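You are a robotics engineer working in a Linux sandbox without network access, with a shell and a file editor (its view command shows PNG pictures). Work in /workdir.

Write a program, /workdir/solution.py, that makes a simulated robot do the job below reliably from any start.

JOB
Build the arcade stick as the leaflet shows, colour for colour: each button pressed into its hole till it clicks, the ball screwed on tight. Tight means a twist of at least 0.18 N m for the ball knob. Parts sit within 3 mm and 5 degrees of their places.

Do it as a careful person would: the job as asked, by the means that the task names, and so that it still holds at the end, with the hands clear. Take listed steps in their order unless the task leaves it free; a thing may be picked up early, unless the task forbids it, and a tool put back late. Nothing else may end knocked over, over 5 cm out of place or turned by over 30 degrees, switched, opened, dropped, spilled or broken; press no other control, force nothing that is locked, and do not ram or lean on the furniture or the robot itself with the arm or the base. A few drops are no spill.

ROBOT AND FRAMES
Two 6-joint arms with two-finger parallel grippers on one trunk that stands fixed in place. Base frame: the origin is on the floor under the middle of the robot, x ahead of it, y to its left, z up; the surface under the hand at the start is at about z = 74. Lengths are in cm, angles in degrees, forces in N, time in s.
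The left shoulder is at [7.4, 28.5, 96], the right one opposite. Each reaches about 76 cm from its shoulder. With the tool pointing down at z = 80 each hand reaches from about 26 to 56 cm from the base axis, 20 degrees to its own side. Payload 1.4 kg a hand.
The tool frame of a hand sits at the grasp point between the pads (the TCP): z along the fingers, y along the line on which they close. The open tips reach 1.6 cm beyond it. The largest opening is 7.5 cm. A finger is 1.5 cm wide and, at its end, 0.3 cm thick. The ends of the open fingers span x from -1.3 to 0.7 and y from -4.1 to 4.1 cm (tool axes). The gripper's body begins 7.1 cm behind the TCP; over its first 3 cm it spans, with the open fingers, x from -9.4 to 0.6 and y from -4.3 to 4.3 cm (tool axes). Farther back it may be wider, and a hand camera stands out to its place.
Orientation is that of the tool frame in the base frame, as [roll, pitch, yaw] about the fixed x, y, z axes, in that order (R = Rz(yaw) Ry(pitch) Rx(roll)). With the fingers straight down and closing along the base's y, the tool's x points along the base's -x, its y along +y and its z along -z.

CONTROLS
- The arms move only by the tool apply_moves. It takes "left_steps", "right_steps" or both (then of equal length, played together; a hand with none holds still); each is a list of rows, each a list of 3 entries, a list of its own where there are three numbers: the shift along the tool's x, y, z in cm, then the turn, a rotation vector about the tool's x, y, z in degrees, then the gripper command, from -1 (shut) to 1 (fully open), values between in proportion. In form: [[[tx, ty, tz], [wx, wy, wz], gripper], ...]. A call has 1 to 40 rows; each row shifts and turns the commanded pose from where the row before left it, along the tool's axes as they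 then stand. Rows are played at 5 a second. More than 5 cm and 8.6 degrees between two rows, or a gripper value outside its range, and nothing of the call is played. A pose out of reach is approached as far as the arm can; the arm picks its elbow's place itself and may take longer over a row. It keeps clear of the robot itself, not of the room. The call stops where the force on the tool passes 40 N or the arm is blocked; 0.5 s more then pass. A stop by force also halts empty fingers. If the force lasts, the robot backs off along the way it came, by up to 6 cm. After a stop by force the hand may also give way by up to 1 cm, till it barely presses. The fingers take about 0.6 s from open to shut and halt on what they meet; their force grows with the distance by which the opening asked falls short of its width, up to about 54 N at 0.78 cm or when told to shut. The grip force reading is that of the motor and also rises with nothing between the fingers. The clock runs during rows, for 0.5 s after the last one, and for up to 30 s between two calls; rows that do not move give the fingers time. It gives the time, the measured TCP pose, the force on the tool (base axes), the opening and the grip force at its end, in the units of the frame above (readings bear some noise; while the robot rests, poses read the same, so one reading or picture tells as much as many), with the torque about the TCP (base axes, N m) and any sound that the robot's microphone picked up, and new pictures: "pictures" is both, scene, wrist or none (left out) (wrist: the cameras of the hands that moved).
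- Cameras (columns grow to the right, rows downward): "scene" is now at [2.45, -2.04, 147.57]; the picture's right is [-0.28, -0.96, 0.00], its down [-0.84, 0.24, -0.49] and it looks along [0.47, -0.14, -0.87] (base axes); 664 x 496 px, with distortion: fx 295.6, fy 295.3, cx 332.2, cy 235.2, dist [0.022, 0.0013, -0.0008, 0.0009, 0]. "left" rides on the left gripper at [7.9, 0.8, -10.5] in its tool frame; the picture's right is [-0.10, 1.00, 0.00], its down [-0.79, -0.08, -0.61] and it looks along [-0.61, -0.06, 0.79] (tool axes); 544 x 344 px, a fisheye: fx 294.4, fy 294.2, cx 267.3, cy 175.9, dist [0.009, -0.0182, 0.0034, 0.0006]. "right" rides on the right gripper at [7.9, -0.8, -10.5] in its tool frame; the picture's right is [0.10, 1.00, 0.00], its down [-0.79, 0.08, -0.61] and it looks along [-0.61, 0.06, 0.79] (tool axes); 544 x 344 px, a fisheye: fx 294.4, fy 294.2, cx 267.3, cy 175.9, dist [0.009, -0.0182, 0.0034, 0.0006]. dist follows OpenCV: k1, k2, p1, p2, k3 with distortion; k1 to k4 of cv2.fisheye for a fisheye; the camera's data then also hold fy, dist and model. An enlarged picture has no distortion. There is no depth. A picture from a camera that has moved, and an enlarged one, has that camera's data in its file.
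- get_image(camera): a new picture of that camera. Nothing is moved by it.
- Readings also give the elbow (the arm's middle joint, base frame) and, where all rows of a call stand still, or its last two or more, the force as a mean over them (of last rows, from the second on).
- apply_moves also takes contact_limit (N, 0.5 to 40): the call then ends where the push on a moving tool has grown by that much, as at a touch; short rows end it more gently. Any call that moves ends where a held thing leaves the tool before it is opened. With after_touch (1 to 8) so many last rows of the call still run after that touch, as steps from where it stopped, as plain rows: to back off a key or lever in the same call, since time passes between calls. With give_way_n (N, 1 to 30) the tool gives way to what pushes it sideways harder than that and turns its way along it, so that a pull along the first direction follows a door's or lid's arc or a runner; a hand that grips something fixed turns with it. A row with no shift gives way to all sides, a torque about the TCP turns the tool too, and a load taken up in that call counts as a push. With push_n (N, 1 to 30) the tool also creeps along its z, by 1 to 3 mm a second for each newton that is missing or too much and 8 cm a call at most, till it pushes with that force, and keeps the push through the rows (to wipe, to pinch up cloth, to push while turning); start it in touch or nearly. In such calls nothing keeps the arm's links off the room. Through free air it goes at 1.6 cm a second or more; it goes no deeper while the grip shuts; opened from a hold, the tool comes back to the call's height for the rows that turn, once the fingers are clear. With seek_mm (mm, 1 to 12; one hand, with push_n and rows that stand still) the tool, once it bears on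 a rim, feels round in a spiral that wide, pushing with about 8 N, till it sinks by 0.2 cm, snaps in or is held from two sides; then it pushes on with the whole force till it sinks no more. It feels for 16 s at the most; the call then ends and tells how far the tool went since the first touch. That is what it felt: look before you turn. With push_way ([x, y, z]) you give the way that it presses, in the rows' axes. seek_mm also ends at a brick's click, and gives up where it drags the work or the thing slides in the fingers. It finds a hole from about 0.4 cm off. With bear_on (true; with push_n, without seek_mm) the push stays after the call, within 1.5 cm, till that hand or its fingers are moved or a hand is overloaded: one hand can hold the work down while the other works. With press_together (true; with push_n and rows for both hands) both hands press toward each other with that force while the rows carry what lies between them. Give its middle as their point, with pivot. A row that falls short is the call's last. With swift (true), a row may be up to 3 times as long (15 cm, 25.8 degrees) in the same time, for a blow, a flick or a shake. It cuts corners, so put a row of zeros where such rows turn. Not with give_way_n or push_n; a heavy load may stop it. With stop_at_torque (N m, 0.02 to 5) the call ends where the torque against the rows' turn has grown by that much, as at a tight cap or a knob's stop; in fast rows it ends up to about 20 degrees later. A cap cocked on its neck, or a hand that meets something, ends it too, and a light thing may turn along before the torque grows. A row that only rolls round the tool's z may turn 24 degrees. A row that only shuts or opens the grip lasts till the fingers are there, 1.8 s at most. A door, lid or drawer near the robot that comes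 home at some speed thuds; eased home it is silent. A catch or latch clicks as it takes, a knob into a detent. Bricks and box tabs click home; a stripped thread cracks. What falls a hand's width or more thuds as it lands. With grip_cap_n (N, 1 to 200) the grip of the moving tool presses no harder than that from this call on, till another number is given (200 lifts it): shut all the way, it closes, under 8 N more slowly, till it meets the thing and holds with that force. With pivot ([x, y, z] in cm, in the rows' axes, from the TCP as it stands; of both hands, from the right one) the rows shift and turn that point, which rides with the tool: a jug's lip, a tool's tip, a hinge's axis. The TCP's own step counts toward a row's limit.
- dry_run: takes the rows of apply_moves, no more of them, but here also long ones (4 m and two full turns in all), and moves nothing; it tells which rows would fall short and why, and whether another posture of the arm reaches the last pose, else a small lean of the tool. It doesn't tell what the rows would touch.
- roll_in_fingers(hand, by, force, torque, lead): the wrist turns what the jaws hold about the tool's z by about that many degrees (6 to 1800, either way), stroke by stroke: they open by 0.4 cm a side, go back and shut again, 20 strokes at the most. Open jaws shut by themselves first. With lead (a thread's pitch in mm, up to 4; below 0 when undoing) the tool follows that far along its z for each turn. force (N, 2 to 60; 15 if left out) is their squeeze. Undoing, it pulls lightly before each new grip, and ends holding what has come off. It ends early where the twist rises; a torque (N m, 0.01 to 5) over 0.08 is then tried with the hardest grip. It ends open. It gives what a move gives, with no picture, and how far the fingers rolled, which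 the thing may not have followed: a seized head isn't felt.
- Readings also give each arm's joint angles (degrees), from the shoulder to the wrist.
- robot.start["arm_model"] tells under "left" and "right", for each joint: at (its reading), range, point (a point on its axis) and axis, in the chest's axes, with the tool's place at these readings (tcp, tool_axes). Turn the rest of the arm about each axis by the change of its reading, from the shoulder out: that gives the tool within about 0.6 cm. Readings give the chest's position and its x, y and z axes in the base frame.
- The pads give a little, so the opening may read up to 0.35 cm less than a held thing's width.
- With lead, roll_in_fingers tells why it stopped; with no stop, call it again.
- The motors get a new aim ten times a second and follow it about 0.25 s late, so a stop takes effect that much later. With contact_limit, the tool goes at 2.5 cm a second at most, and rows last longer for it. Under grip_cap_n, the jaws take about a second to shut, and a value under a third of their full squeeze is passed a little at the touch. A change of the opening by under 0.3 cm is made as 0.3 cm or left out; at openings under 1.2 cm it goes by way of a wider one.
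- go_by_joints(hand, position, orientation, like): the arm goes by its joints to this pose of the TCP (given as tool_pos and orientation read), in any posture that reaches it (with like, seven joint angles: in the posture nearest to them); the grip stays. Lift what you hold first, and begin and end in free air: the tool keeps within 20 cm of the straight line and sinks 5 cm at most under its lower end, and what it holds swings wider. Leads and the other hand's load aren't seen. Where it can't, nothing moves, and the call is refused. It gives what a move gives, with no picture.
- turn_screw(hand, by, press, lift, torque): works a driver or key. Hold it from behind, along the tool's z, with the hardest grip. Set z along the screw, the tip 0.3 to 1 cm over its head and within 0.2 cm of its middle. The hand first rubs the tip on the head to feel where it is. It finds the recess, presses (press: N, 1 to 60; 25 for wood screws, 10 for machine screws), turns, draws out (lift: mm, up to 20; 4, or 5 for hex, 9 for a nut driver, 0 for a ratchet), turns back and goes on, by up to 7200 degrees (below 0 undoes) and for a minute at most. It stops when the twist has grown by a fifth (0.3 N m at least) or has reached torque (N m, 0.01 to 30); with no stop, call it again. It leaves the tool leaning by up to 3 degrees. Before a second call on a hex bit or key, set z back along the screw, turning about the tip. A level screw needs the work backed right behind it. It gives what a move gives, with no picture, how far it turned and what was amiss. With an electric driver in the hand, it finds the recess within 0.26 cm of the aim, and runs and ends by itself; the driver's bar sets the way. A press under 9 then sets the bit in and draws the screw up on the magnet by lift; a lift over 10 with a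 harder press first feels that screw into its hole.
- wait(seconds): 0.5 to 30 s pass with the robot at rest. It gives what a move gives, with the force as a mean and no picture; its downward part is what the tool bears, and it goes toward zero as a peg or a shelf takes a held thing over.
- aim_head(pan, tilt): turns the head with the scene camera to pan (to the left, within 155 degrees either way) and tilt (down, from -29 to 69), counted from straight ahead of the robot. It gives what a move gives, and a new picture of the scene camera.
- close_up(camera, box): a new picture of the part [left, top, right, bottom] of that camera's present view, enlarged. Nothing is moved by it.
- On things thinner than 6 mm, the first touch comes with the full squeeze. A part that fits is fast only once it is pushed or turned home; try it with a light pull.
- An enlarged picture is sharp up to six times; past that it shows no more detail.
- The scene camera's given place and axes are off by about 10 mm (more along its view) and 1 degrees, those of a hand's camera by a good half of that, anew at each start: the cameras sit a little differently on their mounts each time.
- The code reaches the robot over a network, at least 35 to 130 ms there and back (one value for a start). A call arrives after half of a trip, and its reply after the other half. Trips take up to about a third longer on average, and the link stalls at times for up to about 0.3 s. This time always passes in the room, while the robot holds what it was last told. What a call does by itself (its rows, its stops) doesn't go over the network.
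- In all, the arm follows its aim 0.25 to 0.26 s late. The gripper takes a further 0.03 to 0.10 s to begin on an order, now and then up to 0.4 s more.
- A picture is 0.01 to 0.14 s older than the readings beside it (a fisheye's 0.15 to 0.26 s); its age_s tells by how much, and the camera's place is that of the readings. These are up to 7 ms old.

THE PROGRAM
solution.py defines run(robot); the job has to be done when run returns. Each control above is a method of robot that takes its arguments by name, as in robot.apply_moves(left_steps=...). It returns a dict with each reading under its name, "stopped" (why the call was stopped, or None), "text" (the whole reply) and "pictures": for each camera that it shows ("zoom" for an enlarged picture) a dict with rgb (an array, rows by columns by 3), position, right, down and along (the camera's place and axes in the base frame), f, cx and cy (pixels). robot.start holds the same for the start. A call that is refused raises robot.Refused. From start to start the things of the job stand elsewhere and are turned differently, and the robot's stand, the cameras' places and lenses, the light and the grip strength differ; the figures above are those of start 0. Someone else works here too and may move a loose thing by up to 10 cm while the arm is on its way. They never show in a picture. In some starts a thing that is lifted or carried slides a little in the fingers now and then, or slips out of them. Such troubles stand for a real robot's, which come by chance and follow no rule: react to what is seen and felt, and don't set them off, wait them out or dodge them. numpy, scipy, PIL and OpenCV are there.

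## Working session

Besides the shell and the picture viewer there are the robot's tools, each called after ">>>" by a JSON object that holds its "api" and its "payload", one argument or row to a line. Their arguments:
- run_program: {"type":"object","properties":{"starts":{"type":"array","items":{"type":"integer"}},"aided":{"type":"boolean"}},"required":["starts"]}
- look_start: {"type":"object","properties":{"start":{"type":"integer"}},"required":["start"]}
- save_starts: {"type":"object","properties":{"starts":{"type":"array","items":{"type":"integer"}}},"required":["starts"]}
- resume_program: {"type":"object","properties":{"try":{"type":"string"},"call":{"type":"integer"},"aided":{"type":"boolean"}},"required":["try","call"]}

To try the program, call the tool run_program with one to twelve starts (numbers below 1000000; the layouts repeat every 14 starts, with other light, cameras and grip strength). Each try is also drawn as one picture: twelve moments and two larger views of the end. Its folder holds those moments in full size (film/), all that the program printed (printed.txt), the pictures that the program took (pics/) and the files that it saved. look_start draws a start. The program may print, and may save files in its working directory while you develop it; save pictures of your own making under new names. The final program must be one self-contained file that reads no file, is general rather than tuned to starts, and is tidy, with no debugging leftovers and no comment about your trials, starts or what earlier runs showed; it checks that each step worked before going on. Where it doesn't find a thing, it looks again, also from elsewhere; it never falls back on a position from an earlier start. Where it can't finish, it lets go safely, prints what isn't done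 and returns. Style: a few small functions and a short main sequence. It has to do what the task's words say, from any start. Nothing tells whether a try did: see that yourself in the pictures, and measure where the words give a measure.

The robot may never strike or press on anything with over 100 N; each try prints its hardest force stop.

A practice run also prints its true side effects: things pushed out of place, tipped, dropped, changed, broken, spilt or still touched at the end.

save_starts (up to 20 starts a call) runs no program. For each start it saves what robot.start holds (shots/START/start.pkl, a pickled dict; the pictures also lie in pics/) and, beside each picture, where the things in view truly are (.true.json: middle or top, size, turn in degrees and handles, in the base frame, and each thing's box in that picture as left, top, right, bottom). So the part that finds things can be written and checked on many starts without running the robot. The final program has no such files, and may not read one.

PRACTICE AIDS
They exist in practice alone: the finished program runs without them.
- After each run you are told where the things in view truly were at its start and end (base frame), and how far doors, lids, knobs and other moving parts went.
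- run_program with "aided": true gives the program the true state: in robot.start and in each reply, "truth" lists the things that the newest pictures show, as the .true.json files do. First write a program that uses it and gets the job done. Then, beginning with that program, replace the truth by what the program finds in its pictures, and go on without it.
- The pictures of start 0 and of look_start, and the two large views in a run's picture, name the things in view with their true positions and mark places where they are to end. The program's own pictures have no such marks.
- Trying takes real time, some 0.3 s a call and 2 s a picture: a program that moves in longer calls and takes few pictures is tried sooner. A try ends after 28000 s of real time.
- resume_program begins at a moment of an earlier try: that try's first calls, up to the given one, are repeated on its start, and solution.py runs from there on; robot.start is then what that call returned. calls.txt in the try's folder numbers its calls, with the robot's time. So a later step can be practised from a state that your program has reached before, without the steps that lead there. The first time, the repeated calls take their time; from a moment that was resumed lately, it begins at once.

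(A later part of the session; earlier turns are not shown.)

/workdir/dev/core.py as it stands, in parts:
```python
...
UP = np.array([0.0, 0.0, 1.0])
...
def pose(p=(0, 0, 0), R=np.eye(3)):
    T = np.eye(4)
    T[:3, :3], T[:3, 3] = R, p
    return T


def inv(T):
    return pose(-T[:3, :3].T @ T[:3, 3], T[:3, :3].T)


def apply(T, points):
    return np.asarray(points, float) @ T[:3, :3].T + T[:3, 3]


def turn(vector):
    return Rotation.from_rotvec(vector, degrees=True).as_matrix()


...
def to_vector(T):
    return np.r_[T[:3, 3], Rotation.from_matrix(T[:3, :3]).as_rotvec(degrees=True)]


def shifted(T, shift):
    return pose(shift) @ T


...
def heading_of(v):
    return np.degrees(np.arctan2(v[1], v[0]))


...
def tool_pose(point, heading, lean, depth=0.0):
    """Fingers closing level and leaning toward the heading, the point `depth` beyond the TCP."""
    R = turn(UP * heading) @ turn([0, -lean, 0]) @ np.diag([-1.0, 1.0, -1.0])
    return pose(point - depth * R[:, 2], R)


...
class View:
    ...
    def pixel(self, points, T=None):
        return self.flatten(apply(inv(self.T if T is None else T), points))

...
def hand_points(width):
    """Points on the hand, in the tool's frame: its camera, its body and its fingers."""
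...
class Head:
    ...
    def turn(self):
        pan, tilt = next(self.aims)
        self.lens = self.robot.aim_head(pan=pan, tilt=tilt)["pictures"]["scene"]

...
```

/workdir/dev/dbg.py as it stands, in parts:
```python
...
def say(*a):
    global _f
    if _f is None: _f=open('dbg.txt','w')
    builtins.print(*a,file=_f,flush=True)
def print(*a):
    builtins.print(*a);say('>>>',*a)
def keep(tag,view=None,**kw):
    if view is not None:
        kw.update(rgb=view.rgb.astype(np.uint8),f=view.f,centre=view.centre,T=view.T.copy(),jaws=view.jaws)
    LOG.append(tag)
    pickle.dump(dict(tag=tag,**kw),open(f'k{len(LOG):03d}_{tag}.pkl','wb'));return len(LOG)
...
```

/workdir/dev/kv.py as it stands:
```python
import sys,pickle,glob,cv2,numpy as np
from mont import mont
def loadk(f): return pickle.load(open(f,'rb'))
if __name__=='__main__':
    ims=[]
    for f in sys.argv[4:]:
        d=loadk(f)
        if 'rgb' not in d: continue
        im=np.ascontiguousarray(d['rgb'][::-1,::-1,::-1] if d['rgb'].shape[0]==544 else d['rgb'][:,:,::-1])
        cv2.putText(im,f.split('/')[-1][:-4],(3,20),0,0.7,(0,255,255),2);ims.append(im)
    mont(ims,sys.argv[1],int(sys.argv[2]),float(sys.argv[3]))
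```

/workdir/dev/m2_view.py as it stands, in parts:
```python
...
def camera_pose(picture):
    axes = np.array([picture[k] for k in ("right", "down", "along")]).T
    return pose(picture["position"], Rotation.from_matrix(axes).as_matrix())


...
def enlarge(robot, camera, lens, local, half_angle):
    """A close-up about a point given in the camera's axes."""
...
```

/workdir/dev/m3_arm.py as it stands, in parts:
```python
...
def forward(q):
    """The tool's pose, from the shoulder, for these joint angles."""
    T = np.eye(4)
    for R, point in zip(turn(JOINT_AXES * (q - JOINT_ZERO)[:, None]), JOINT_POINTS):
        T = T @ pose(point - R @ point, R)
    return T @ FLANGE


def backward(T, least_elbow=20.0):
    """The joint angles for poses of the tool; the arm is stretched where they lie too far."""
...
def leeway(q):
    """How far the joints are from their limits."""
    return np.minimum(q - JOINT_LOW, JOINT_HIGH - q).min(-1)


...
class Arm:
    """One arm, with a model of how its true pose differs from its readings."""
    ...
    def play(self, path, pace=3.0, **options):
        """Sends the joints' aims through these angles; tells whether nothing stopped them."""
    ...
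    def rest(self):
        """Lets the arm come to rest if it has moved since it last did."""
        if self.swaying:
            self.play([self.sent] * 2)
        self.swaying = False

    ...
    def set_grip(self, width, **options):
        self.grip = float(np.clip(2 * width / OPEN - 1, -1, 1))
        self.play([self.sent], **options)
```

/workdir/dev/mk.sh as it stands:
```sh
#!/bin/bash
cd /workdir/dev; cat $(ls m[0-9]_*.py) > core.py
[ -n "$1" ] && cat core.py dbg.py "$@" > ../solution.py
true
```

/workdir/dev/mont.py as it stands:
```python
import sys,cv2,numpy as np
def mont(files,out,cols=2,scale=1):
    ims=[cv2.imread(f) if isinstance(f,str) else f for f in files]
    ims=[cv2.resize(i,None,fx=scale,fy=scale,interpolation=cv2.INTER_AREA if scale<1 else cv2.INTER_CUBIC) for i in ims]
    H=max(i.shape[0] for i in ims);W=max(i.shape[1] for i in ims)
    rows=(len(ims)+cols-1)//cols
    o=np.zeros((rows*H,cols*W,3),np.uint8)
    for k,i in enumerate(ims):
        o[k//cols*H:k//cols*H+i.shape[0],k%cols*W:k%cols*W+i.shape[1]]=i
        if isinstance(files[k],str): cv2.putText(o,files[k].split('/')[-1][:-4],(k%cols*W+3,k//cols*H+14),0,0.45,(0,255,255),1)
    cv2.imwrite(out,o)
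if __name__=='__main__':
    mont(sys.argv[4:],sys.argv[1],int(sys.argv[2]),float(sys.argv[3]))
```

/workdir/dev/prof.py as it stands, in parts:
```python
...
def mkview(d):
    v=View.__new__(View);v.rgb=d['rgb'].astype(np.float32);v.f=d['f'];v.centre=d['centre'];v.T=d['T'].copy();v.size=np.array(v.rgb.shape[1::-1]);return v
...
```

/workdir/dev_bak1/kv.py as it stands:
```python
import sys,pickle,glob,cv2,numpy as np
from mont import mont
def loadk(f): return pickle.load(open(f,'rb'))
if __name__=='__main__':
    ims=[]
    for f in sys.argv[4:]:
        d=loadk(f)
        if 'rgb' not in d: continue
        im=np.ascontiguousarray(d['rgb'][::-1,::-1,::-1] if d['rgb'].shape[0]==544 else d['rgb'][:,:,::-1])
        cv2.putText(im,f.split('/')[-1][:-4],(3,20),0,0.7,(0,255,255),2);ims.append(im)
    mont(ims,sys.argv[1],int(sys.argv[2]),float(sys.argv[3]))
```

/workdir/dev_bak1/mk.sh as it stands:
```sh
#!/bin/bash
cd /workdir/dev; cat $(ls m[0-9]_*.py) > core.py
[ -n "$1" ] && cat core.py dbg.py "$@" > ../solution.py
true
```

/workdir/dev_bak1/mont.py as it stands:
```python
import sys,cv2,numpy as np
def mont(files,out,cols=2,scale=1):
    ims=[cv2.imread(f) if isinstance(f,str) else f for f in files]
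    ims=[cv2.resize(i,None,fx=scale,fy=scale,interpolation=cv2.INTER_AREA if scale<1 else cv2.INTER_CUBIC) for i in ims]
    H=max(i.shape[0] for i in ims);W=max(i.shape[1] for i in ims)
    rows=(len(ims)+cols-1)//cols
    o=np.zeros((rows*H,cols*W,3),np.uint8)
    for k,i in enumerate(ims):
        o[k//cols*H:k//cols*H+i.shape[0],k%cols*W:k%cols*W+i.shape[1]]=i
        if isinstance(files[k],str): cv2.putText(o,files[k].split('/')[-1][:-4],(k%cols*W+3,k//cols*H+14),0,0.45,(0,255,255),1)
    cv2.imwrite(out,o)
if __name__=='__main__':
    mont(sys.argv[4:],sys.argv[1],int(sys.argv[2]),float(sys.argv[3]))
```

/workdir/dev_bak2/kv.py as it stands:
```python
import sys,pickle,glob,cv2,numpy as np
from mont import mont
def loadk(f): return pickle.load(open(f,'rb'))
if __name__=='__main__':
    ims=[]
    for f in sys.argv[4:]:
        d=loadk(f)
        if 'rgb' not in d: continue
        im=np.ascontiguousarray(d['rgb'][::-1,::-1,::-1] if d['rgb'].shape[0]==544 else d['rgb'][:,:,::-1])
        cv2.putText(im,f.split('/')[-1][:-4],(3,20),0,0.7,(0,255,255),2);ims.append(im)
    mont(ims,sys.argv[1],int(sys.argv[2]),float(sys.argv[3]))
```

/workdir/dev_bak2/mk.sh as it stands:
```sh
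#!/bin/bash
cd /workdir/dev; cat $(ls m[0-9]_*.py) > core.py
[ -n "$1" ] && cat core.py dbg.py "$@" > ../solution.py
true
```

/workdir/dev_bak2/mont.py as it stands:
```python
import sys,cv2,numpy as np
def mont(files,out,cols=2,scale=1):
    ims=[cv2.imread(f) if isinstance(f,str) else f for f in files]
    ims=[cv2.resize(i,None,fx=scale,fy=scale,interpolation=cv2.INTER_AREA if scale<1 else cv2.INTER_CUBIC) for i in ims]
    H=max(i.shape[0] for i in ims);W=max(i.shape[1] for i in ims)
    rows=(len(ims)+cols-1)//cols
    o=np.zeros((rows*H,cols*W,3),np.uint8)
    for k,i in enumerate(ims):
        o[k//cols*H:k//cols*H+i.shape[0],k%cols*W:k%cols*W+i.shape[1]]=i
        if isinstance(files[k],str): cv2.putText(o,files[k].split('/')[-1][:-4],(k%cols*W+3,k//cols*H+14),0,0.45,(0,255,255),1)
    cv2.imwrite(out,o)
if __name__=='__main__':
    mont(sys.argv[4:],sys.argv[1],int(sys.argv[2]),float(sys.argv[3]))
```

```bash
cd /workdir/runs; cut -c1-260 020_start0/dbg.txt | grep -v survey | sed -n '1,48p'; echo ...; grep -n -A22 "orange washer \[" 020_start0/dbg.txt | cut -c1-200; tail -1 020_start0/dbg.txt
```

```text
    k0 find_case marks 579 cam z 68.3 [ 0.95 -0.2  -1.08  0.57  0.22  0.08]
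leaflet ['red', 'yellow', 'green', 'white', 'green', 'red', 'white', 'yellow'] case [ 56.14 -13.99  81.07]
  left 4 [ 0.39  0.46  0.03  1.3  -1.88 -3.31]
  right 7 [-0.19  0.02  0.02 -3.4  -0.27  2.74]
== red button [1.6 0.8 0. ] call 55 t 75.0 wall 136
    k0 find_case marks 579 cam z 68.3 [ 0.   -0.    0.    0.   -0.01  0.  ]
    k1 seated red button none 0.43 0.00 [ 1.58  0.8  -0.44] d [-0.02 -0.    0.06] tilt 1.1 (array([-22.7,  -4. ,  -4.6]), 0, 177.0)
    k2 inspect red button OK 0.84 0.97 [-25.31  28.35  -4.04] d [-0.19 -0.25  0.46] tilt 0.1 (array([-25.1,  28.4,  -4.6]), 0, -71.0)
    k3 inspect red button OK 0.85 0.97 [ -6.   -26.85  -3.4 ] d [-0.   -0.14  0.2 ] tilt 0.1 (array([ -5.9, -26.9,  -3.7]), 0, -165.0)
  plan right lean 32 from [ -5.87 -26.96  -5.1 ] to None
    k4 find_part red button OK 0.89 0.71 [ -6.02 -27.13  -3.46] d [-0.15 -0.16  0.14] tilt 0.4 (array([ -5.9, -26.9,  -3.7]), 0, -165.0)
    k5 find_part red button OK 0.79 0.59 [ -5.89 -26.98  -3.6 ] d [-0.02 -0.02 -0.  ] tilt 0.5 (array([ -5.9, -26.9,  -3.7]), 0, -165.0)
    picked tool [ -6.31 -26.86  -2.33] dq [-0.6   0.31  0.71 -0.68  0.16 -0.34] F [0.7, -0.3, 1.4] w 3.2 22.3
    k6 find_panel marks 368 cam z 10.0 
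      offset [-0.02 -0.02 -0.06] [-0.03  0.15 -0.07]
    k7 find_hold red button OK 0.75 0.88 [1.82 0.73 4.21] d [-0.    0.    0.07] tilt 0.8 (array([1.9, 0.7, 4. ]), 0, -142.0)
    k8 find_panel marks 373 cam z 8.0 
      offset [-0.02 -0.01 -0.04] [-0.01  0.17 -0.05]
    feel True foot [-0.08  0.02  0.09] | 1.5(0.9,1) 1.3(0.8,1) 0.9(1.6,1) 0.6(1.2,1) 0.3(0.6,1) 0.0(0.6,1)
    k0 find_case marks 562 cam z 68.3 [-0.    0.    0.    0.01 -0.01  0.  ]
    k9 seated red button OK 0.78 0.97 [ 1.59  0.82 -0.37] d [-0.01  0.02  0.13] tilt 0.5 (array([ 1.6,  0.8, -0.6]), 0, -142.0)
    k10 find_panel marks 348 cam z 9.4 
      offset [-0.04 -0.01 -0.06] [ 0.01  0.14 -0.04]
   !! 103 apply_moves ['heard: snap']
  press right 32 [1.6 0.8 0. ] 6:7[1.5 0.9 0.9] 8:11[1.5 0.8 0.8] 10:12[1.4 0.8 0.8] 12:13[1.3 0.8 0.7]
== red button [1.6 0.8 0. ] call 104 t 138.3 wall 231
    k0 find_case marks 565 cam z 68.3 [-0.   -0.   -0.   -0.    0.01 -0.  ]
    k11 seated red button OK 0.83 0.92 [ 1.58  0.81 -0.47] d [-0.02  0.01  0.03] tilt 0.5 (array([ 1.6,  0.8, -0.7]), 0, -142.0)
== yellow button [ 2.8  -2.85  0.  ] call 106 t 144.9 wall 240
    k0 find_case marks 566 cam z 68.3 [ 0.  0. -0.  0. -0.  0.]
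    k12 seated yellow button none 0.43 0.00 [ 2.78 -2.84 -0.45] d [-0.02  0.01  0.05] tilt 0.9 (array([ 1.6,  0.8, -0.7]), 0, -142.0)
    k13 inspect yellow button OK 0.84 0.99 [-25.73   9.95  -4.03] d [-0.15 -0.14  0.47] tilt 0.1 (array([-25.5,   9.9,  -4.6]), 0, -154.0)
    k14 inspect yellow button OK 0.82 0.92 [-23.47 -25.59  -4.06] d [-0.15 -0.03  0.44] tilt 0.1 (array([-23.3, -25.7,  -4.6]), 0, 161.0)
  plan right lean 36 from [-25.56   9.93  -6.  ] to None
    k15 find_part yellow button OK 0.90 0.78 [-25.77  10.05  -4.41] d [-0.21  0.12  0.09] tilt 0.2 (array([-25.5,   9.9,  -4.6]), 0, -154.0)
    k16 find_part yellow button OK 0.87 0.66 [-25.57   9.95  -4.49] d [-0.01  0.02  0.01] tilt 0.2 (array([-25.5,   9.9,  -4.6]), 0, -154.0)
    picked tool [-26.13   9.95  -3.16] dq [-0.01  0.5   0.39 -0.52 -0.39 -0.01] F [-0.2, -2.5, 2.3] w 3.19 21.4
    k17 find_panel marks 348 cam z 9.5 
      offset [-0.01 -0.04 -0.07] [0.12 0.18 0.02]
    k18 find_hold yellow button OK 0.83 0.84 [ 2.93 -2.33  4.44] d [ 0.04 -0.02  0.1 ] tilt 0.8 (array([ 2.9, -2.3,  4.2]), 1, -169.0)
    k19 find_panel marks 353 cam z 7.5 
      offset [-0.02  0.03 -0.07] [0.12 0.24 0.03]
    feel True foot [-0.03 -0.03 -0.02] | 1.5(0.9,0) 1.4(0.7,0) 1.1(0.5,1) 0.8(0.6,-0) 0.6(0.6,1) 0.5(0.2,2) -0.0(0.4,-0)
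    k0 find_case marks 548 cam z 68.3 [-0.   -0.    0.    0.01 -0.02  0.01]
    k20 seated yellow button OK 0.77 0.95 [ 2.77 -2.85 -0.32] d [-0.03  0.    0.18] tilt 0.7 (array([ 2.8, -2.9, -0.6]), 0, -167.0)
    k21 find_panel marks 344 cam z 9.6 
      offset [-0.01  0.08 -0.06] [0.05 0.14 0.03]
   !! 152 apply_moves ['heard: snap']
...
248:== orange washer [0.  7.8 0. ] call 532 t 698.6 wall 1036
249-    k0 find_case marks 461 cam z 68.2 [ 0.    0.   -0.   -0.01 -0.   -0.  ]
250-    k94 seated orange washer none 0.24 0.00 [0.   7.78 0.94] d [ 0.   -0.02  0.83] tilt 1.3 (array([-6.8, 24. , -4.2]), 0, -90.0)
251-    survey r(-2,-2) r(0,1) y(-3,-9) y(1,-2) g(-3,2) g(1,-6) w(-2,-6) w(1,-10) b(-22,-16) b(-1,8) o(-7,24)
252-    k95 inspect orange washer OK 0.75 0.97 [-6.81 24.   -4.14] d [ 0.23 -0.09  0.85] tilt 0.3 (array([-6.8, 24. , -4.2]), 0, -90.0)
253-  plan right lean 40 from [-6.78 24.01 -4.3 ] to None
254-    k96 find_part orange washer none 0.98 0.05 [-6.82 24.21 -3.89] d [-0.04  0.2   0.3 ] tilt 0.6 (array([-6.8, 24. , -4.2]), 0, -90.0)
255->>> the orange washer is not where it was; trying again
256-    k0 find_case marks 460 cam z 68.2 [ 0.    0.   -0.    0.01  0.    0.01]
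257-    k97 seated orange washer none 0.24 0.00 [ 0.    7.8  -0.01] d [ 0.   -0.   -0.12] tilt 2.1 (array([-6.8, 24. , -4.2]), 0, -90.0)
258-    survey r(-2,-2) r(0,1) y(-3,-9) y(1,-2) g(-3,2) g(1,-6) w(-2,-6) w(1,-10) b(-22,-16) b(-1,8) o(-7,24)
259-    k98 inspect orange washer OK 0.77 0.96 [-6.8  24.   -4.15] d [ 0.24 -0.09  0.84] tilt 0.3 (array([-6.8, 24. , -4.2]), 0, -90.0)
260-  plan left lean 40 from [-6.78 24.01 -4.3 ] to None
261-    k99 find_part orange washer none 0.98 0.21 [-6.94 23.92 -4.22] d [-0.16 -0.09 -0.03] tilt 0.3 (array([-6.8, 24. , -4.2]), 0, -90.0)
262->>> the orange washer is not where it was; trying again
263-    k0 find_case marks 457 cam z 68.2 [ 0.   -0.    0.   -0.01 -0.   -0.  ]
264-    k100 seated orange washer none 0.24 0.00 [0.   7.79 0.91] d [ 0.   -0.01  0.8 ] tilt 1.4 (array([-6.8, 24. , -4.2]), 0, -90.0)
265-    survey r(-2,-2) r(0,1) y(-3,-9) y(1,-2) g(-3,2) g(1,-6) w(-2,-6) w(1,-10) b(-22,-16) b(-1,8) o(-7,24)
266-    k101 inspect orange washer OK 0.75 0.95 [-6.8  24.01 -4.15] d [ 0.39 -0.08  0.84] tilt 0.3 (array([-6.8, 24. , -4.2]), 0, -90.0)
267-  plan left lean 40 from [-6.78 24.02 -4.3 ] to None
268-    k102 find_part orange washer none 0.98 0.17 [-6.91 23.94 -4.2 ] d [-0.14 -0.08 -0.01] tilt 0.3 (array([-6.8, 24. , -4.2]), 0, -90.0)
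269->>> the orange washer is not where it was; trying again
270-    k0 find_case marks 457 cam z 68.2 [-0.  0.  0.  0.  0. -0.]
end call 615 t 887.5 wall 1232
```

```bash
cd /workdir/runs; grep -A12 "== green" 020_start5/dbg.txt | cut -c1-300; grep -h "feel\|press\|settle" 020_start0/dbg.txt | cut -c1-420
```

```text
== green button [ 2.8 -6.5  0. ] call 194 t 267.9 wall 451
    k0 find_case marks 561 cam z 69.5 [ 0.  0.  0.  0. -0.  0.]
    k23 seated green button none 0.42 0.00 [ 2.78 -6.49 -0.44] d [-0.02  0.01  0.06] tilt 0.8 (array([ 2.8, -2.8, -0.7]), 0, -160.0)
    survey r(-24,-21) r(0,1) y(-28,-7) y(-7,6) y(1,-3) g(-28,5) g(-20,-11) w(-28,15) w(-12,23) b(-27,25) b(-7,-25) o(-7,24)
    k24 inspect green button OK 0.82 0.76 [-27.56   5.31  -4.26] d [ 0.12 -0.15  0.24] tilt 0.1 (array([-27.5,   5.4,  -4.6]), 0, 178.0)
    k25 inspect green button OK 0.77 0.60 [-20.41 -11.76  -4.23] d [-0.1  -0.37  0.27] tilt 0.1 (array([-20.3, -11.7,  -4.6]), 0, -83.0)
  plan right lean 40 from [-27.47   5.32  -6.  ] to None
   !! 200 apply_moves ["right hand out of reach, approached as far as the arm can: row 37 (row 37: the arm would meet the robot's body; short by 1.7 cm and 2.0 degrees)"]
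>>> the right arm was stopped: out of reach; trying again
    k0 find_case marks 559 cam z 69.5 [-0. -0.  0. -0.  0. -0.]
    k26 seated green button none 0.44 0.00 [ 2.78 -6.5  -0.44] d [-0.02  0.    0.06] tilt 0.7 (array([ 2.8, -2.8, -0.7]), 0, -160.0)
    survey r(-24,-21) r(0,1) y(-28,-7) y(-7,6) y(1,-3) g(-28,5) g(-20,-11) w(-28,15) w(-12,23) b(-27,25) b(-7,-25) o(-7,24)
    k27 inspect green button OK 0.82 0.75 [-27.55   5.31  -4.3 ] d [ 0.13 -0.15  0.2 ] tilt 0.0 (array([-27.5,   5.4,  -4.6]), 0, 178.0)
    feel True foot [-0.08  0.02  0.09] | 1.5(0.9,1) 1.3(0.8,1) 0.9(1.6,1) 0.6(1.2,1) 0.3(0.6,1) 0.0(0.6,1)
  press right 32 [1.6 0.8 0. ] 6:7[1.5 0.9 0.9] 8:11[1.5 0.8 0.8] 10:12[1.4 0.8 0.8] 12:13[1.3 0.8 0.7]
    feel True foot [-0.03 -0.03 -0.02] | 1.5(0.9,0) 1.4(0.7,0) 1.1(0.5,1) 0.8(0.6,-0) 0.6(0.6,1) 0.5(0.2,2) -0.0(0.4,-0)
  press right 32 [ 2.8  -2.85  0.  ] 6:7[ 2.4 -2.8  0.9] 8:9[ 2.4 -2.8  0.8] 10:12[ 2.3 -2.9  0.7]
    feel True foot [-0.    0.03  0.08] | 1.5(0.5,0) 1.2(0.5,0) 1.0(0.4,-1) 0.8(0.6,-0) 0.6(0.3,0) 0.2(0.3,0) 0.1(0.3,0)
  press right 30 [ 2.8 -6.5  0. ] 6:8[ 2.7 -6.4  0.9] 8:9[ 2.7 -6.4  0.8] 10:12[ 2.7 -6.4  0.8] 12:13[ 2.6 -6.5  0.7]
      settle 14 [-0.13 -0.27 -1.05]
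      settle 14 [-0.22 -0.23 -1.  ]
    feel True foot [ 0.   -0.04 -0.58] | 1.4(1.1,1) 1.3(1.0,2) 1.1(1.2,2) 1.0(2.0,3) 0.7(1.1,2) 0.5(0.9,2) 0.5(0.9,3) 0.5(0.7,5) 0.5(0.4,5) -0.5(0.5,2)
  press right 28 [  2.   -10.15   0.  ] 6:8[  1.8 -10.2   0.9] 8:10[  1.8 -10.2   0.8] 10:10[  1.8 -10.2   0.8] 12:13[  1.7 -10.2   0.7]
    feel True foot [-0.1   0.03  0.11] | 1.3(0.7,2) 1.3(0.6,2) 1.1(1.0,2) 0.9(0.5,2) 0.7(0.8,2) 0.5(0.9,1) 0.1(1.2,2)
  press right 25 [-2.3  1.4  0. ] 6:6[-2.5  1.3  0.9] 8:10[-2.6  1.3  0.9] 10:12[-2.6  1.3  0.8] 12:13[-2.7  1.3  0.7]
    feel True foot [-0.05  0.04 -0.13] | 1.5(0.2,2) 1.3(0.4,1) 1.2(1.8,2) 0.8(0.8,3) 0.6(0.9,2) 0.6(0.7,4) 0.5(0.8,5) 0.5(0.8,6) 0.4(0.8,4) -0.1(0.7,4)
  press right 26 [-1.1  -2.25  0.  ] 6:7[-1.2 -2.3  0.9] 8:10[-1.2 -2.3  0.9] 10:11[-1.2 -2.3  0.9] 12:13[-1.3 -2.3  0.7]
    feel True foot [-0.04  0.   -0.37] | 1.2(2.1,-1) 1.0(1.0,-1) 0.9(0.4,0) 0.7(0.6,-1) 0.7(1.1,1) 0.7(0.9,2) 0.6(0.2,4) 0.6(0.2,5) 0.5(0.2,6) 0.1(0.6,2) -0.4(0.5,3)
  press right 24 [-1.1 -5.9  0. ] 6:8[-1.1 -6.   0.9] 8:11[-1.1 -6.   0.9] 10:10[-1.2 -6.   0.8] 12:13[-1.2 -6.   0.8] 14:15[-1.3 -6.   0.7]
    feel True foot [-0.03 -0.02 -0.08] | 1.3(1.6,1) 1.3(2.1,1) 0.8(0.7,2) 0.7(0.7,1) 0.5(0.8,2) 0.2(0.8,2) 0.2(0.8,2) -0.0(0.6,2)
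  press right 20 [-1.9  -9.55  0.  ] 6:6[-2.  -9.6  0.9] 8:9[-2.  -9.6  0.9] 10:10[-2.  -9.6  0.8] 12:12[-2.  -9.6  0.8]
    feel True foot [-0.   -0.02  0.01] | 2.6(0.6,1) 2.6(0.6,1) 2.5(0.8,1) 2.6(2.5,3) 1.9(1.2,2) 1.8(0.4,2) 1.7(0.5,2) 1.4(0.5,2) 1.1(0.5,2) 1.1(0.6,4) 0.8(0.5,4) 0.3(0.5,2) 0.1(0.5,2) -0.1(0.6,1)
```

```bash
cd /workdir/runs; grep -B9 -A10 "settle 14" 020_start0/dbg.txt | cut -c1-230 | head -32; cd ..; python3 dev/kv.py /tmp/a.png 4 0.8 runs/020_start0/k096*.pkl runs/020_start0/k099*.pkl runs/020_start0/k03[7-9]*find_part.pkl
```

```text
   !! 221 apply_moves ["right hand out of reach, approached as far as the arm can: row 1 (row 1: the arm would meet the robot's body; short by 0.4 cm and 0.0 degrees)"]
   !! 222 apply_moves ["right hand out of reach, approached as far as the arm can: row 1 (row 1: the arm would meet the robot's body; short by 0.4 cm and 0.0 degrees)"]
   !! 223 apply_moves ["right hand out of reach, approached as far as the arm can: row 1 (row 1: the arm would meet the robot's body; short by 0.4 cm and 0.0 degrees)"]
   !! 224 apply_moves ["right hand out of reach, approached as far as the arm can: row 1 (row 1: the arm would meet the robot's body; short by 0.4 cm and 0.0 degrees)"]
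   !! 225 apply_moves ["right hand out of reach, approached as far as the arm can: row 1 (row 1: the arm would meet the robot's body; short by 0.4 cm and 0.0 degrees)"]
   !! 226 apply_moves ["right hand out of reach, approached as far as the arm can: row 1 (row 1: the arm would meet the robot's body; short by 0.4 cm and 0.0 degrees)"]
   !! 227 apply_moves ["right hand out of reach, approached as far as the arm can: row 1 (row 1: the arm would meet the robot's body; short by 0.4 cm and 0.0 degrees)"]
   !! 228 apply_moves ["right hand out of reach, approached as far as the arm can: row 1 (row 1: the arm would meet the robot's body; short by 0.4 cm and 0.0 degrees)"]
   !! 229 apply_moves ["right hand out of reach, approached as far as the arm can: row 1 (row 1: the arm would meet the robot's body; short by 0.4 cm and 0.0 degrees)"]
      settle 14 [-0.13 -0.27 -1.05]
    k38 find_part white button OK 0.81 1.00 [-27.13  18.28  -4.51] d [-0.08  0.03 -0.01] tilt 0.3 (array([-27. ,  18.2,  -4.6]), 0, 93.0)
   !! 232 apply_moves ["right hand out of reach, approached as far as the arm can: row 1 (row 1: the arm would meet the robot's body; short by 0.4 cm and 0.0 degrees)"]
   !! 233 apply_moves ["right hand out of reach, approached as far as the arm can: row 1 (row 1: the arm would meet the robot's body; short by 0.4 cm and 0.0 degrees)"]
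   !! 234 apply_moves ["right hand out of reach, approached as far as the arm can: row 1 (row 1: the arm would meet the robot's body; short by 0.4 cm and 0.0 degrees)"]
   !! 235 apply_moves ["right hand out of reach, approached as far as the arm can: row 1 (row 1: the arm would meet the robot's body; short by 0.4 cm and 0.0 degrees)"]
   !! 236 apply_moves ["right hand out of reach, approached as far as the arm can: row 1 (row 1: the arm would meet the robot's body; short by 0.4 cm and 0.0 degrees)"]
   !! 237 apply_moves ["right hand out of reach, approached as far as the arm can: row 1 (row 1: the arm would meet the robot's body; short by 0.4 cm and 0.0 degrees)"]
   !! 238 apply_moves ["right hand out of reach, approached as far as the arm can: row 1 (row 1: the arm would meet the robot's body; short by 0.4 cm and 0.0 degrees)"]
   !! 239 apply_moves ["right hand out of reach, approached as far as the arm can: row 1 (row 1: the arm would meet the robot's body; short by 0.4 cm and 0.0 degrees)"]
   !! 240 apply_moves ["right hand out of reach, approached as far as the arm can: row 1 (row 1: the arm would meet the robot's body; short by 0.4 cm and 0.0 degrees)"]
   !! 241 apply_moves ["right hand out of reach, approached as far as the arm can: row 1 (row 1: the arm would meet the robot's body; short by 0.4 cm and 0.0 degrees)"]
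   !! 242 apply_moves ["right hand out of reach, approached as far as the arm can: row 1 (row 1: the arm would meet the robot's body; short by 0.4 cm and 0.0 degrees)"]
   !! 243 apply_moves ["right hand out of reach, approached as far as the arm can: row 1 (row 1: the arm would meet the robot's body; short by 0.4 cm and 0.0 degrees)"]
   !! 244 apply_moves ["right hand out of reach, approached as far as the arm can: row 1 (row 1: the arm would meet the robot's body; short by 0.4 cm and 0.0 degrees)"]
   !! 245 apply_moves ["right hand out of reach, approached as far as the arm can: row 1 (row 1: the arm would meet the robot's body; short by 0.4 cm and 0.0 degrees)"]
      settle 14 [-0.22 -0.23 -1.  ]
    picked tool [-27.28  18.46  -2.17] dq [ 0.    0.03 -0.23  0.28  0.01 -0.11] F [1.5, 2.2, 3.1] w 3.18 21.2
    k39 find_panel marks 350 cam z 11.6 
      offset [ 0.01 -0.03 -0.03] [-0.07  0.01 -0.2 ]
    k40 find_hold white button OK 0.67 1.00 [  1.3  -10.34   3.79] d [-0.06 -0.02  0.03] tilt 0.9 (array([  1.3, -10.3,   3.6]), 1, 117.0)
    k41 find_panel marks 325 cam z 10.2 
      offset [-0.04 -0.03 -0.07] [-0.01 -0.02 -0.21]
```

View /tmp/a.png

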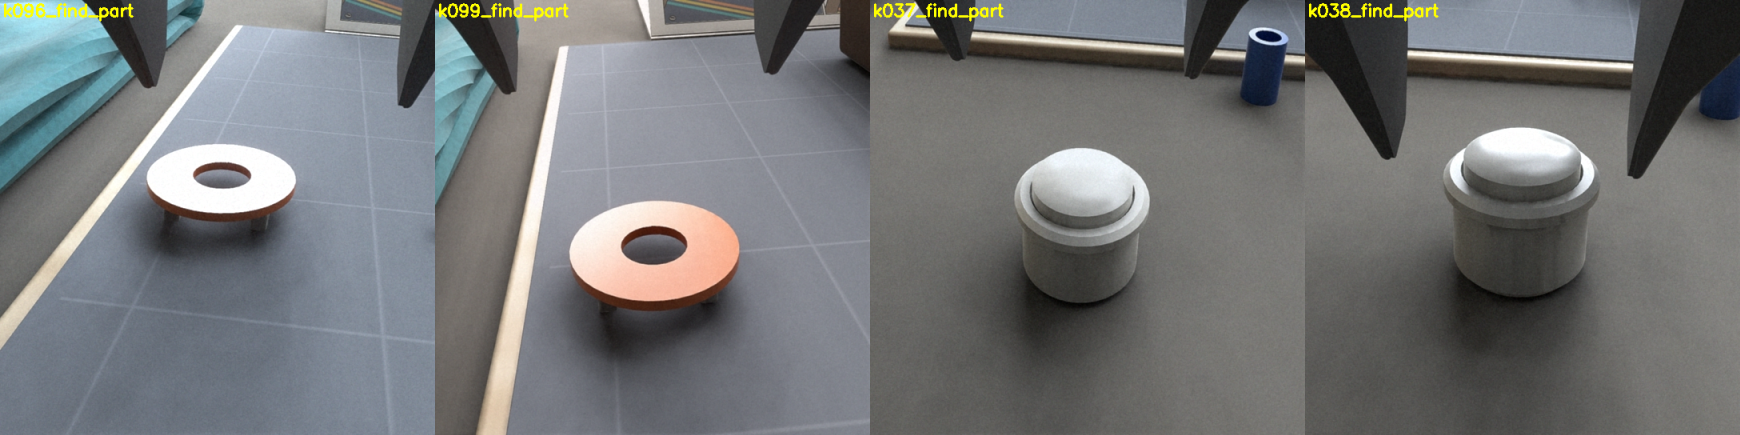

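View /workdir/runs/020_start0/film.png

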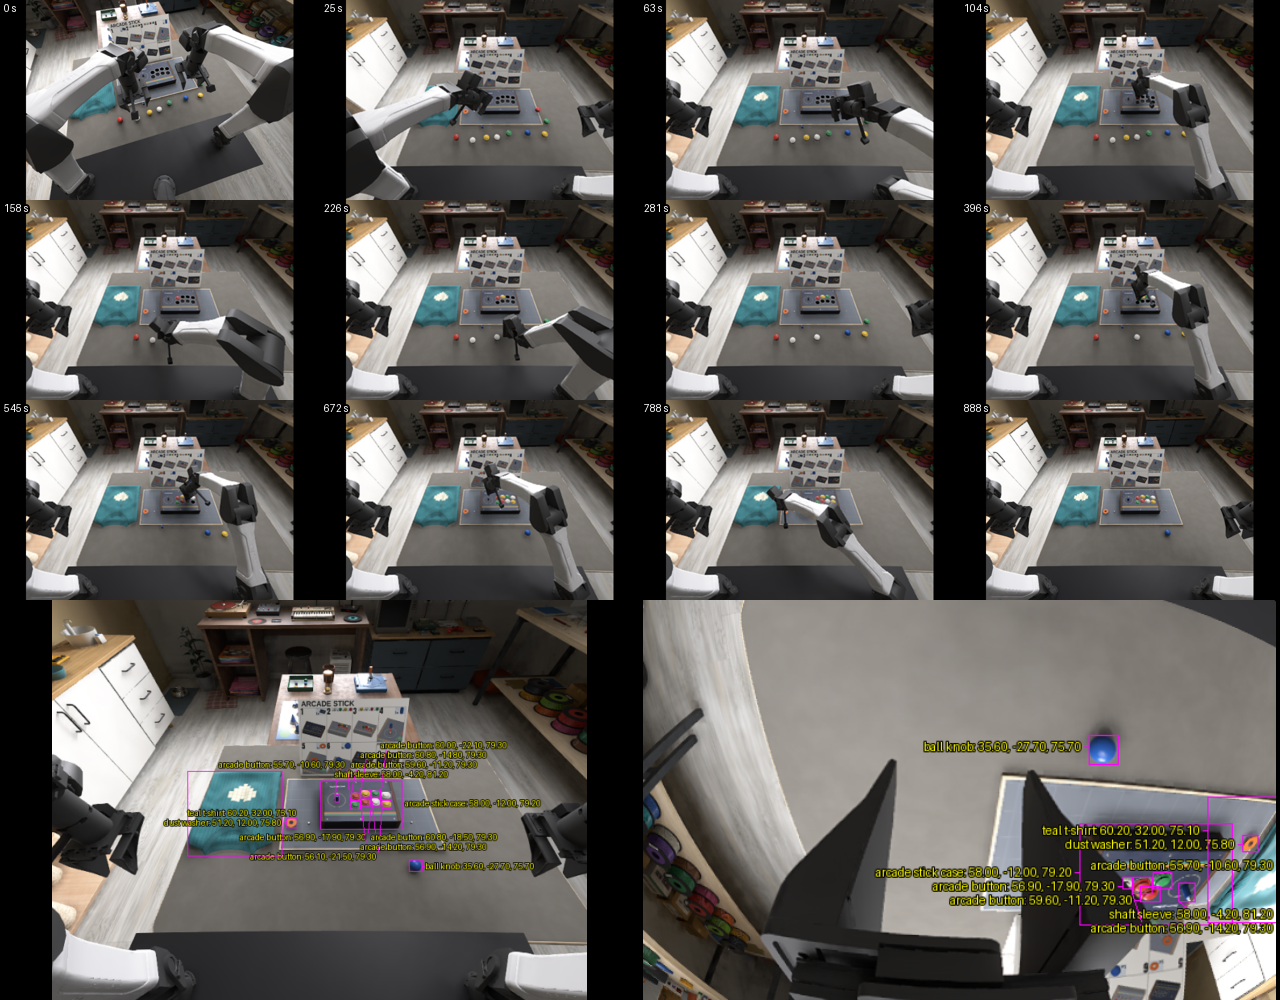

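```bash
cd /workdir/runs; grep -v "out of reach" 019_start0/dbg.txt | tail -18 | cut -c1-250
```

```text
     n 17 r 0.9 foot [ 0.18 -0.02  2.67] lead [-1.16  0.94 -2.16] Fz 3.8 27.9
     n 18 r 1.0 foot [0.09 0.09 2.67] lead [-1.2   0.84 -2.16] Fz 4.0 27.8
   true [(array([1. , 7.1, 3.7]), 3, -108.0)]
    open tool [-0.25  8.    3.42] dq [ 0.09  0.44  0.7   0.68 -0.16  0.  ] F [0.3, -0.3, 1.0] w 4.85 0.0
   true [(array([1.1, 7.6, 1.7]), 75, -119.0)]
58 0 [ 63.76  24.63 123.67 -23.27   1.55  -3.13] [ 63.8   39.51 125.26 -39.75   1.52  -3.11]
  touch 2.223244749102018 n [0.85 0.   0.53] [-5.1, -9.7, 25.9]
70 0 [ 63.67  27.7  133.17 -47.85   1.75  -2.85] [ 63.71  45.82 131.65 -64.45   1.71  -2.83]
  touch 5.503607926719209 n [0.94 0.   0.34] [-5.9, -10.8, 25.7]
85 0 [ 63.58  38.84 138.91 -79.74   1.88  -2.42] [ 63.63  59.2  132.58 -93.76   1.83  -2.42]
70 30 [ 59.99  28.77 133.41 -49.05   5.16  25.91] [ 60.03  47.06 131.47 -65.4    5.12  25.92]
  touch 4.88581866030245 n [ 0.79 -0.51  0.33] [-2.0, -13.7, 24.2]
   !! 227 apply_moves ["stopped in row 4 (right hand): the force on the tool passed its limit at 40 N (the readings are from after the stop) (hand on the robot's body); the commanded pose is now the measured one"]
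   keys {'stops so far', 'stopped in row 4 (right hand)'}
70 -30 [ 67.33  28.65 133.79 -49.43  -1.64 -31.62] [ 67.37  47.04 131.81 -65.85  -1.68 -31.61]
  touch 4.706253579635227 n [0.82 0.45 0.36] [-0.2, -1.1, 3.0]
80 55 [ 57.31  38.86 137.38 -73.03   7.99  51.36] [ 57.36  58.81 131.29 -86.9    7.94  51.37]
80 -55 [ 69.89  38.8  137.94 -73.7   -4.22 -56.52] [ 69.93  58.89 131.77 -87.62  -4.26 -56.51]
```

```bash
cd /workdir/runs; grep -A32 "^58 0" 019_start0/dbg.txt | cut -c1-170 | sed 's/right hand out of reach, approached as far as the arm can//' | head -24; cd ..; python3 - <<'E'
import cv2,glob
fs=sorted(glob.glob('runs/020_start0/film/*.png'));print(fs)
a=cv2.imread(fs[4]);b=cv2.imread(fs[5]);c=cv2.imread(fs[2]);print(a.shape)
import numpy as np
cv2.imwrite('/tmp/a.png',cv2.resize(np.hstack([a[230:470,250:490],b[230:470,330:570],c[170:410,380:620]]),None,fx=2.4,fy=2.4,interpolation=cv2.INTER_CUBIC))
E
```

```text
58 0 [ 63.76  24.63 123.67 -23.27   1.55  -3.13] [ 63.8   39.51 125.26 -39.75   1.52  -3.11]
  touch 2.223244749102018 n [0.85 0.   0.53] [-5.1, -9.7, 25.9]
70 0 [ 63.67  27.7  133.17 -47.85   1.75  -2.85] [ 63.71  45.82 131.65 -64.45   1.71  -2.83]
   !! 195 apply_moves [": row 1 (row 1: the arm would meet the robot's body; short by 0.4 cm and 0.0 degrees)"]
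   keys {''}
   !! 196 apply_moves [": row 1 (row 1: the arm would meet the robot's body; short by 1.4 cm and 0.0 degrees)"]
   !! 197 apply_moves [": row 1 (row 1: the arm would meet the robot's body; short by 1.7 cm and 0.0 degrees)"]
   !! 198 apply_moves [": row 1 (row 1: the arm would meet the robot's body; short by 2.1 cm and 0.0 degrees)"]
   !! 199 apply_moves [": row 1 (row 1: the arm would meet the robot's body; short by 2.5 cm and 0.0 degrees)"]
   !! 200 apply_moves [": row 1 (row 1: the arm would meet the robot's body; short by 1.9 cm and 0.0 degrees)"]
   !! 201 apply_moves [": row 1 (row 1: the arm would meet the robot's body; short by 2.1 cm and 0.0 degrees)"]
   !! 202 apply_moves [": row 1 (row 1: the arm would meet the robot's body; short by 2.3 cm and 0.0 degrees)"]
   !! 203 apply_moves [": row 1 (row 1: the arm would meet the robot's body; short by 2.0 cm and 0.0 degrees)"]
   !! 204 apply_moves [": row 1 (row 1: the arm would meet the robot's body; short by 2.0 cm and 0.0 degrees)"]
  touch 5.503607926719209 n [0.94 0.   0.34] [-5.9, -10.8, 25.7]
85 0 [ 63.58  38.84 138.91 -79.74   1.88  -2.42] [ 63.63  59.2  132.58 -93.76   1.83  -2.42]
70 30 [ 59.99  28.77 133.41 -49.05   5.16  25.91] [ 60.03  47.06 131.47 -65.4    5.12  25.92]
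   !! 216 apply_moves [": row 1 (row 1: the arm would meet the robot's body; short by 0.7 cm and 0.0 degrees)"]
   !! 217 apply_moves [": row 1 (row 1: the arm would meet the robot's body; short by 1.5 cm and 3.0 degrees)"]
   !! 218 apply_moves [": row 1 (row 1: the arm would meet the robot's body; short by 2.1 cm and 3.0 degrees)"]
   !! 219 apply_moves [": row 1 (row 1: the arm would meet the robot's body; short by 1.4 cm and 2.0 degrees)"]
   !! 220 apply_moves [": row 1 (row 1: the arm would meet the robot's body; short by 1.8 cm and 2.0 degrees)"]
   !! 221 apply_moves [": row 1 (row 1: the arm would meet the robot's body; short by 2.1 cm and 2.0 degrees)"]
   !! 222 apply_moves [": row 1 (row 1: the arm would meet the robot's body; short by 2.5 cm and 2.0 degrees)"]
['runs/020_start0/film/00_0s.png', 'runs/020_start0/film/01_25s.png', 'runs/020_start0/film/02_63s.png', 'runs/020_start0/film/03_104s.png', 'runs/020_start0/film/04_158s.png', 'runs/020_start0/film/05_226s.png', 'runs/020_start0/film/06_281s.png', 'runs/020_start0/film/07_396s.png', 'runs/020_start0/film/08_545s.png', 'runs/020_start0/film/09_672s.png', 'runs/020_start0/film/10_788s.png', 'runs/020_start0/film/11_888s.png']
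(400, 640, 3)Traceback (most recent call last):
  File "<stdin>", line 5, in <module>
    return _nx.concatenate(arrs, 1, dtype=dtype, casting=casting)
           ~~~~~~~~~~~~~~~^^^^^^^^^^^^^^^^^^^^^^^^^^^^^^^^^^^^^^^
ValueError: all the input array dimensions except for the concatenation axis must match exactly, but along dimension 0, the array at index 0 has size 170 and the array at index 2 has size 230
```

View /tmp/a.png

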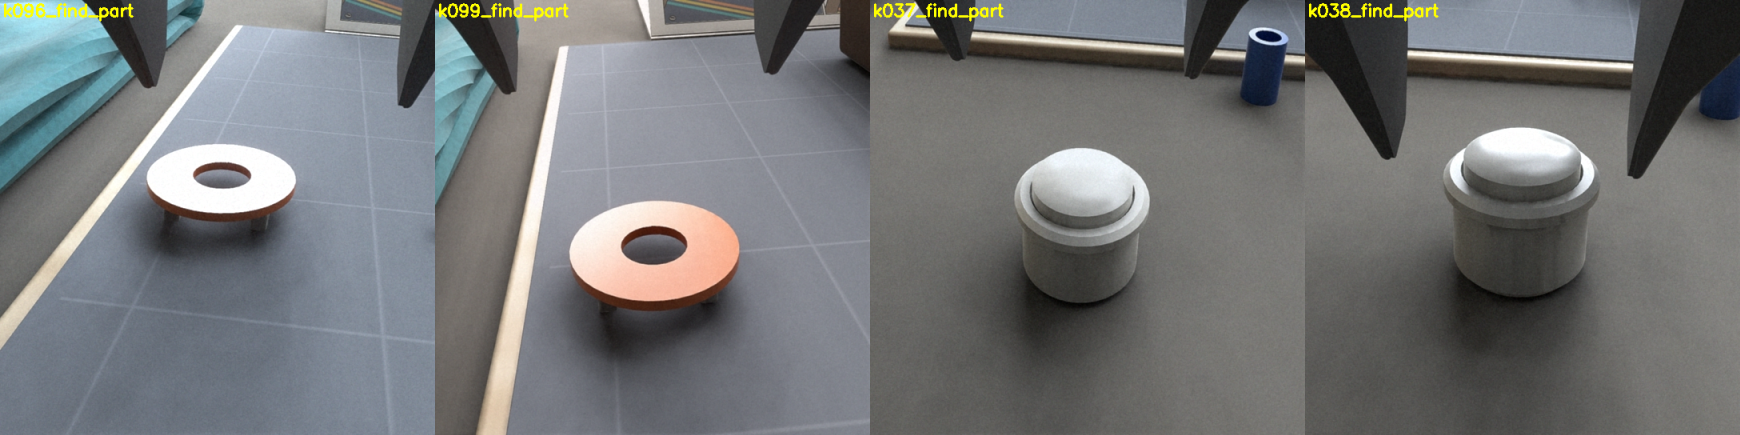

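```bash
cd /workdir/dev; cat > e15.py <<'E'
import re
def main(robot):
    arms=[Arm(robot,s) for s in('left','right')]
    for a in arms: a.play([a.parking])
    a=arms[1];lens=robot.aim_head(pan=0,tilt=55)['pictures']['scene']
    a.set_grip(4)
    for i,roll in enumerate((75,0)):
        T=tool_pose(np.array([32.,42,8]),75,80)@pose(R=turn(UP*roll));q=backward(T);say(q)
        a.play([q]);a.rest()
        W=a.shoulder@a.reading
        v=enlarge(robot,'scene',lens,apply(inv(camera_pose(lens))@W,[1,0,-9]),24);keep('side',v,tool=W)
    a.play([a.parking]);a.rest()
    rng=np.random.default_rng(0);D=[]
    for n in range(260):
        while 1:
            p=np.array([rng.uniform(20,40),rng.uniform(-45,25),96.]);h=heading_of(p-[6,-30,0])+rng.uniform(-50,50);lean=rng.uniform(0,62)
            T=inv(a.shoulder)@tool_pose(p,h,lean)
            if leeway(backward(T))>3 and leeway(backward(shifted(T,-22*UP)))>3: break
        s=to_vector(inv(forward(a.sent))@T);d=(-UP)@T[:3,:3]
        r=robot.r.dry_run(right_steps=[[s[:3].tolist(),s[3:].tolist(),0]]+[[d.tolist(),[0,0,0],0]]*22)
        if n<3: say(r['text'][:600])
        D.append((T,r['text']))
    keep('dry',D=D)
E
./mk.sh e15.py
```

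```text
(no output)
```

>>> {"api": "run_program", "payload": {
  "starts": [5],
  "aided": true
}}

```text
start 5: the program ran to its end; ended at 34 s after 272 calls; force stops 0; side effects: none; picture: runs/021_start5/film.png
truly, at the start (base frame, cm): arcade stick case middle [58.0, -2.0, 79.2], turned -90.0 degrees; shaft sleeve middle [31.5, 23.0, 75.3], turned 140.0 degrees; dust washer middle [51.2, 22.0, 75.8], turned -90.0 degrees; arcade button middle [33.8, -23.3, 75.4], turned 29.0 degrees; arcade button middle [35.3, -3.0, 75.4], turned 152.0 degrees; arcade button middle [30.6, 3.4, 75.4], turned 178.0 degrees; arcade button middle [29.3, 13.2, 75.4], turned 37.0 degrees; arcade button middle [37.8, -13.7, 75.4], turned -83.0 degrees; arcade button middle [44.0, 1.2, 76.3], turned -90.0 degrees; arcade button middle [45.1, 20.4, 76.3], turned 71.0 degrees; arcade button middle [30.8, -9.2, 75.4], turned 117.0 degrees; ball knob middle [51.1, -27.0, 76.6], turned 116.0 degrees; arcade stick work board middle [57.2, -2.0, 74.8], turned -90.0 degrees
truly, at the end (base frame, cm): arcade stick case middle [58.0, -2.0, 79.2], turned -90.0 degrees; shaft sleeve middle [31.5, 23.0, 75.3], turned 140.0 degrees; dust washer middle [51.2, 22.0, 75.8], turned -90.0 degrees; arcade button middle [33.8, -23.3, 75.4], turned 29.0 degrees; arcade button middle [35.3, -3.0, 75.4], turned 152.0 degrees; arcade button middle [30.6, 3.4, 75.4], turned 178.0 degrees; arcade button middle [29.3, 13.2, 75.4], turned 37.0 degrees; arcade button middle [37.8, -13.7, 75.4], turned -83.0 degrees; arcade button middle [44.0, 1.2, 76.3], turned -90.0 degrees; arcade button middle [45.1, 20.4, 76.3], turned 71.0 degrees; arcade button middle [30.8, -9.2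, 75.4], turned 117.0 degrees; ball knob middle [51.1, -27.0, 76.6], turned 116.0 degrees; teal t-shirt middle [60.2, 42.0, 75.1], its own corners (two of the hem, then the upper outer ends) [[44.5, 37.4, 74.9], [44.5, 46.6, 75.0], [54.7, 52.0, 75.0], [54.7, 31.9, 75.0]], the middle of its top edge [41.9, 42.0, 74.2], 28% lying open
```

```bash
cd /workdir/dev; cut -c1-500 ../runs/021_start5/dbg.txt; cat > ov.py <<'E'
from core import *
from prof import mkview,loadk,mont
import glob
ims=[]
for f in sorted(glob.glob('../runs/021_start5/k*side.pkl')):
    d=loadk(f);v=mkview(d);im=cv2.resize(d['rgb'][:,:,::-1],None,fx=1.4,fy=1.4);im=np.uint8(255*(im/255.)**.6)
    for p in v.pixel(apply(d['tool'],hand_points(4)))*1.4: cv2.circle(im,tuple(np.int32(p)),2,(0,255,255),-1)
    cv2.circle(im,tuple(np.int32(v.pixel(apply(d['tool'],[7.9,-.8,-10.5]))*1.4)),3,(0,0,255),-1)
    ims.append(im)
mont(ims,'/tmp/a.png',2,1)
E
python3 ov.py
```

```text
[ 38.37  19.72 110.54 -27.87  35.98  67.64]
[ 43.91  13.13 111.52 -23.02  30.56  -5.98]
every row is in reach
every row is in reach
every row is in reach
end call 12 t 23.4 wall 96
```

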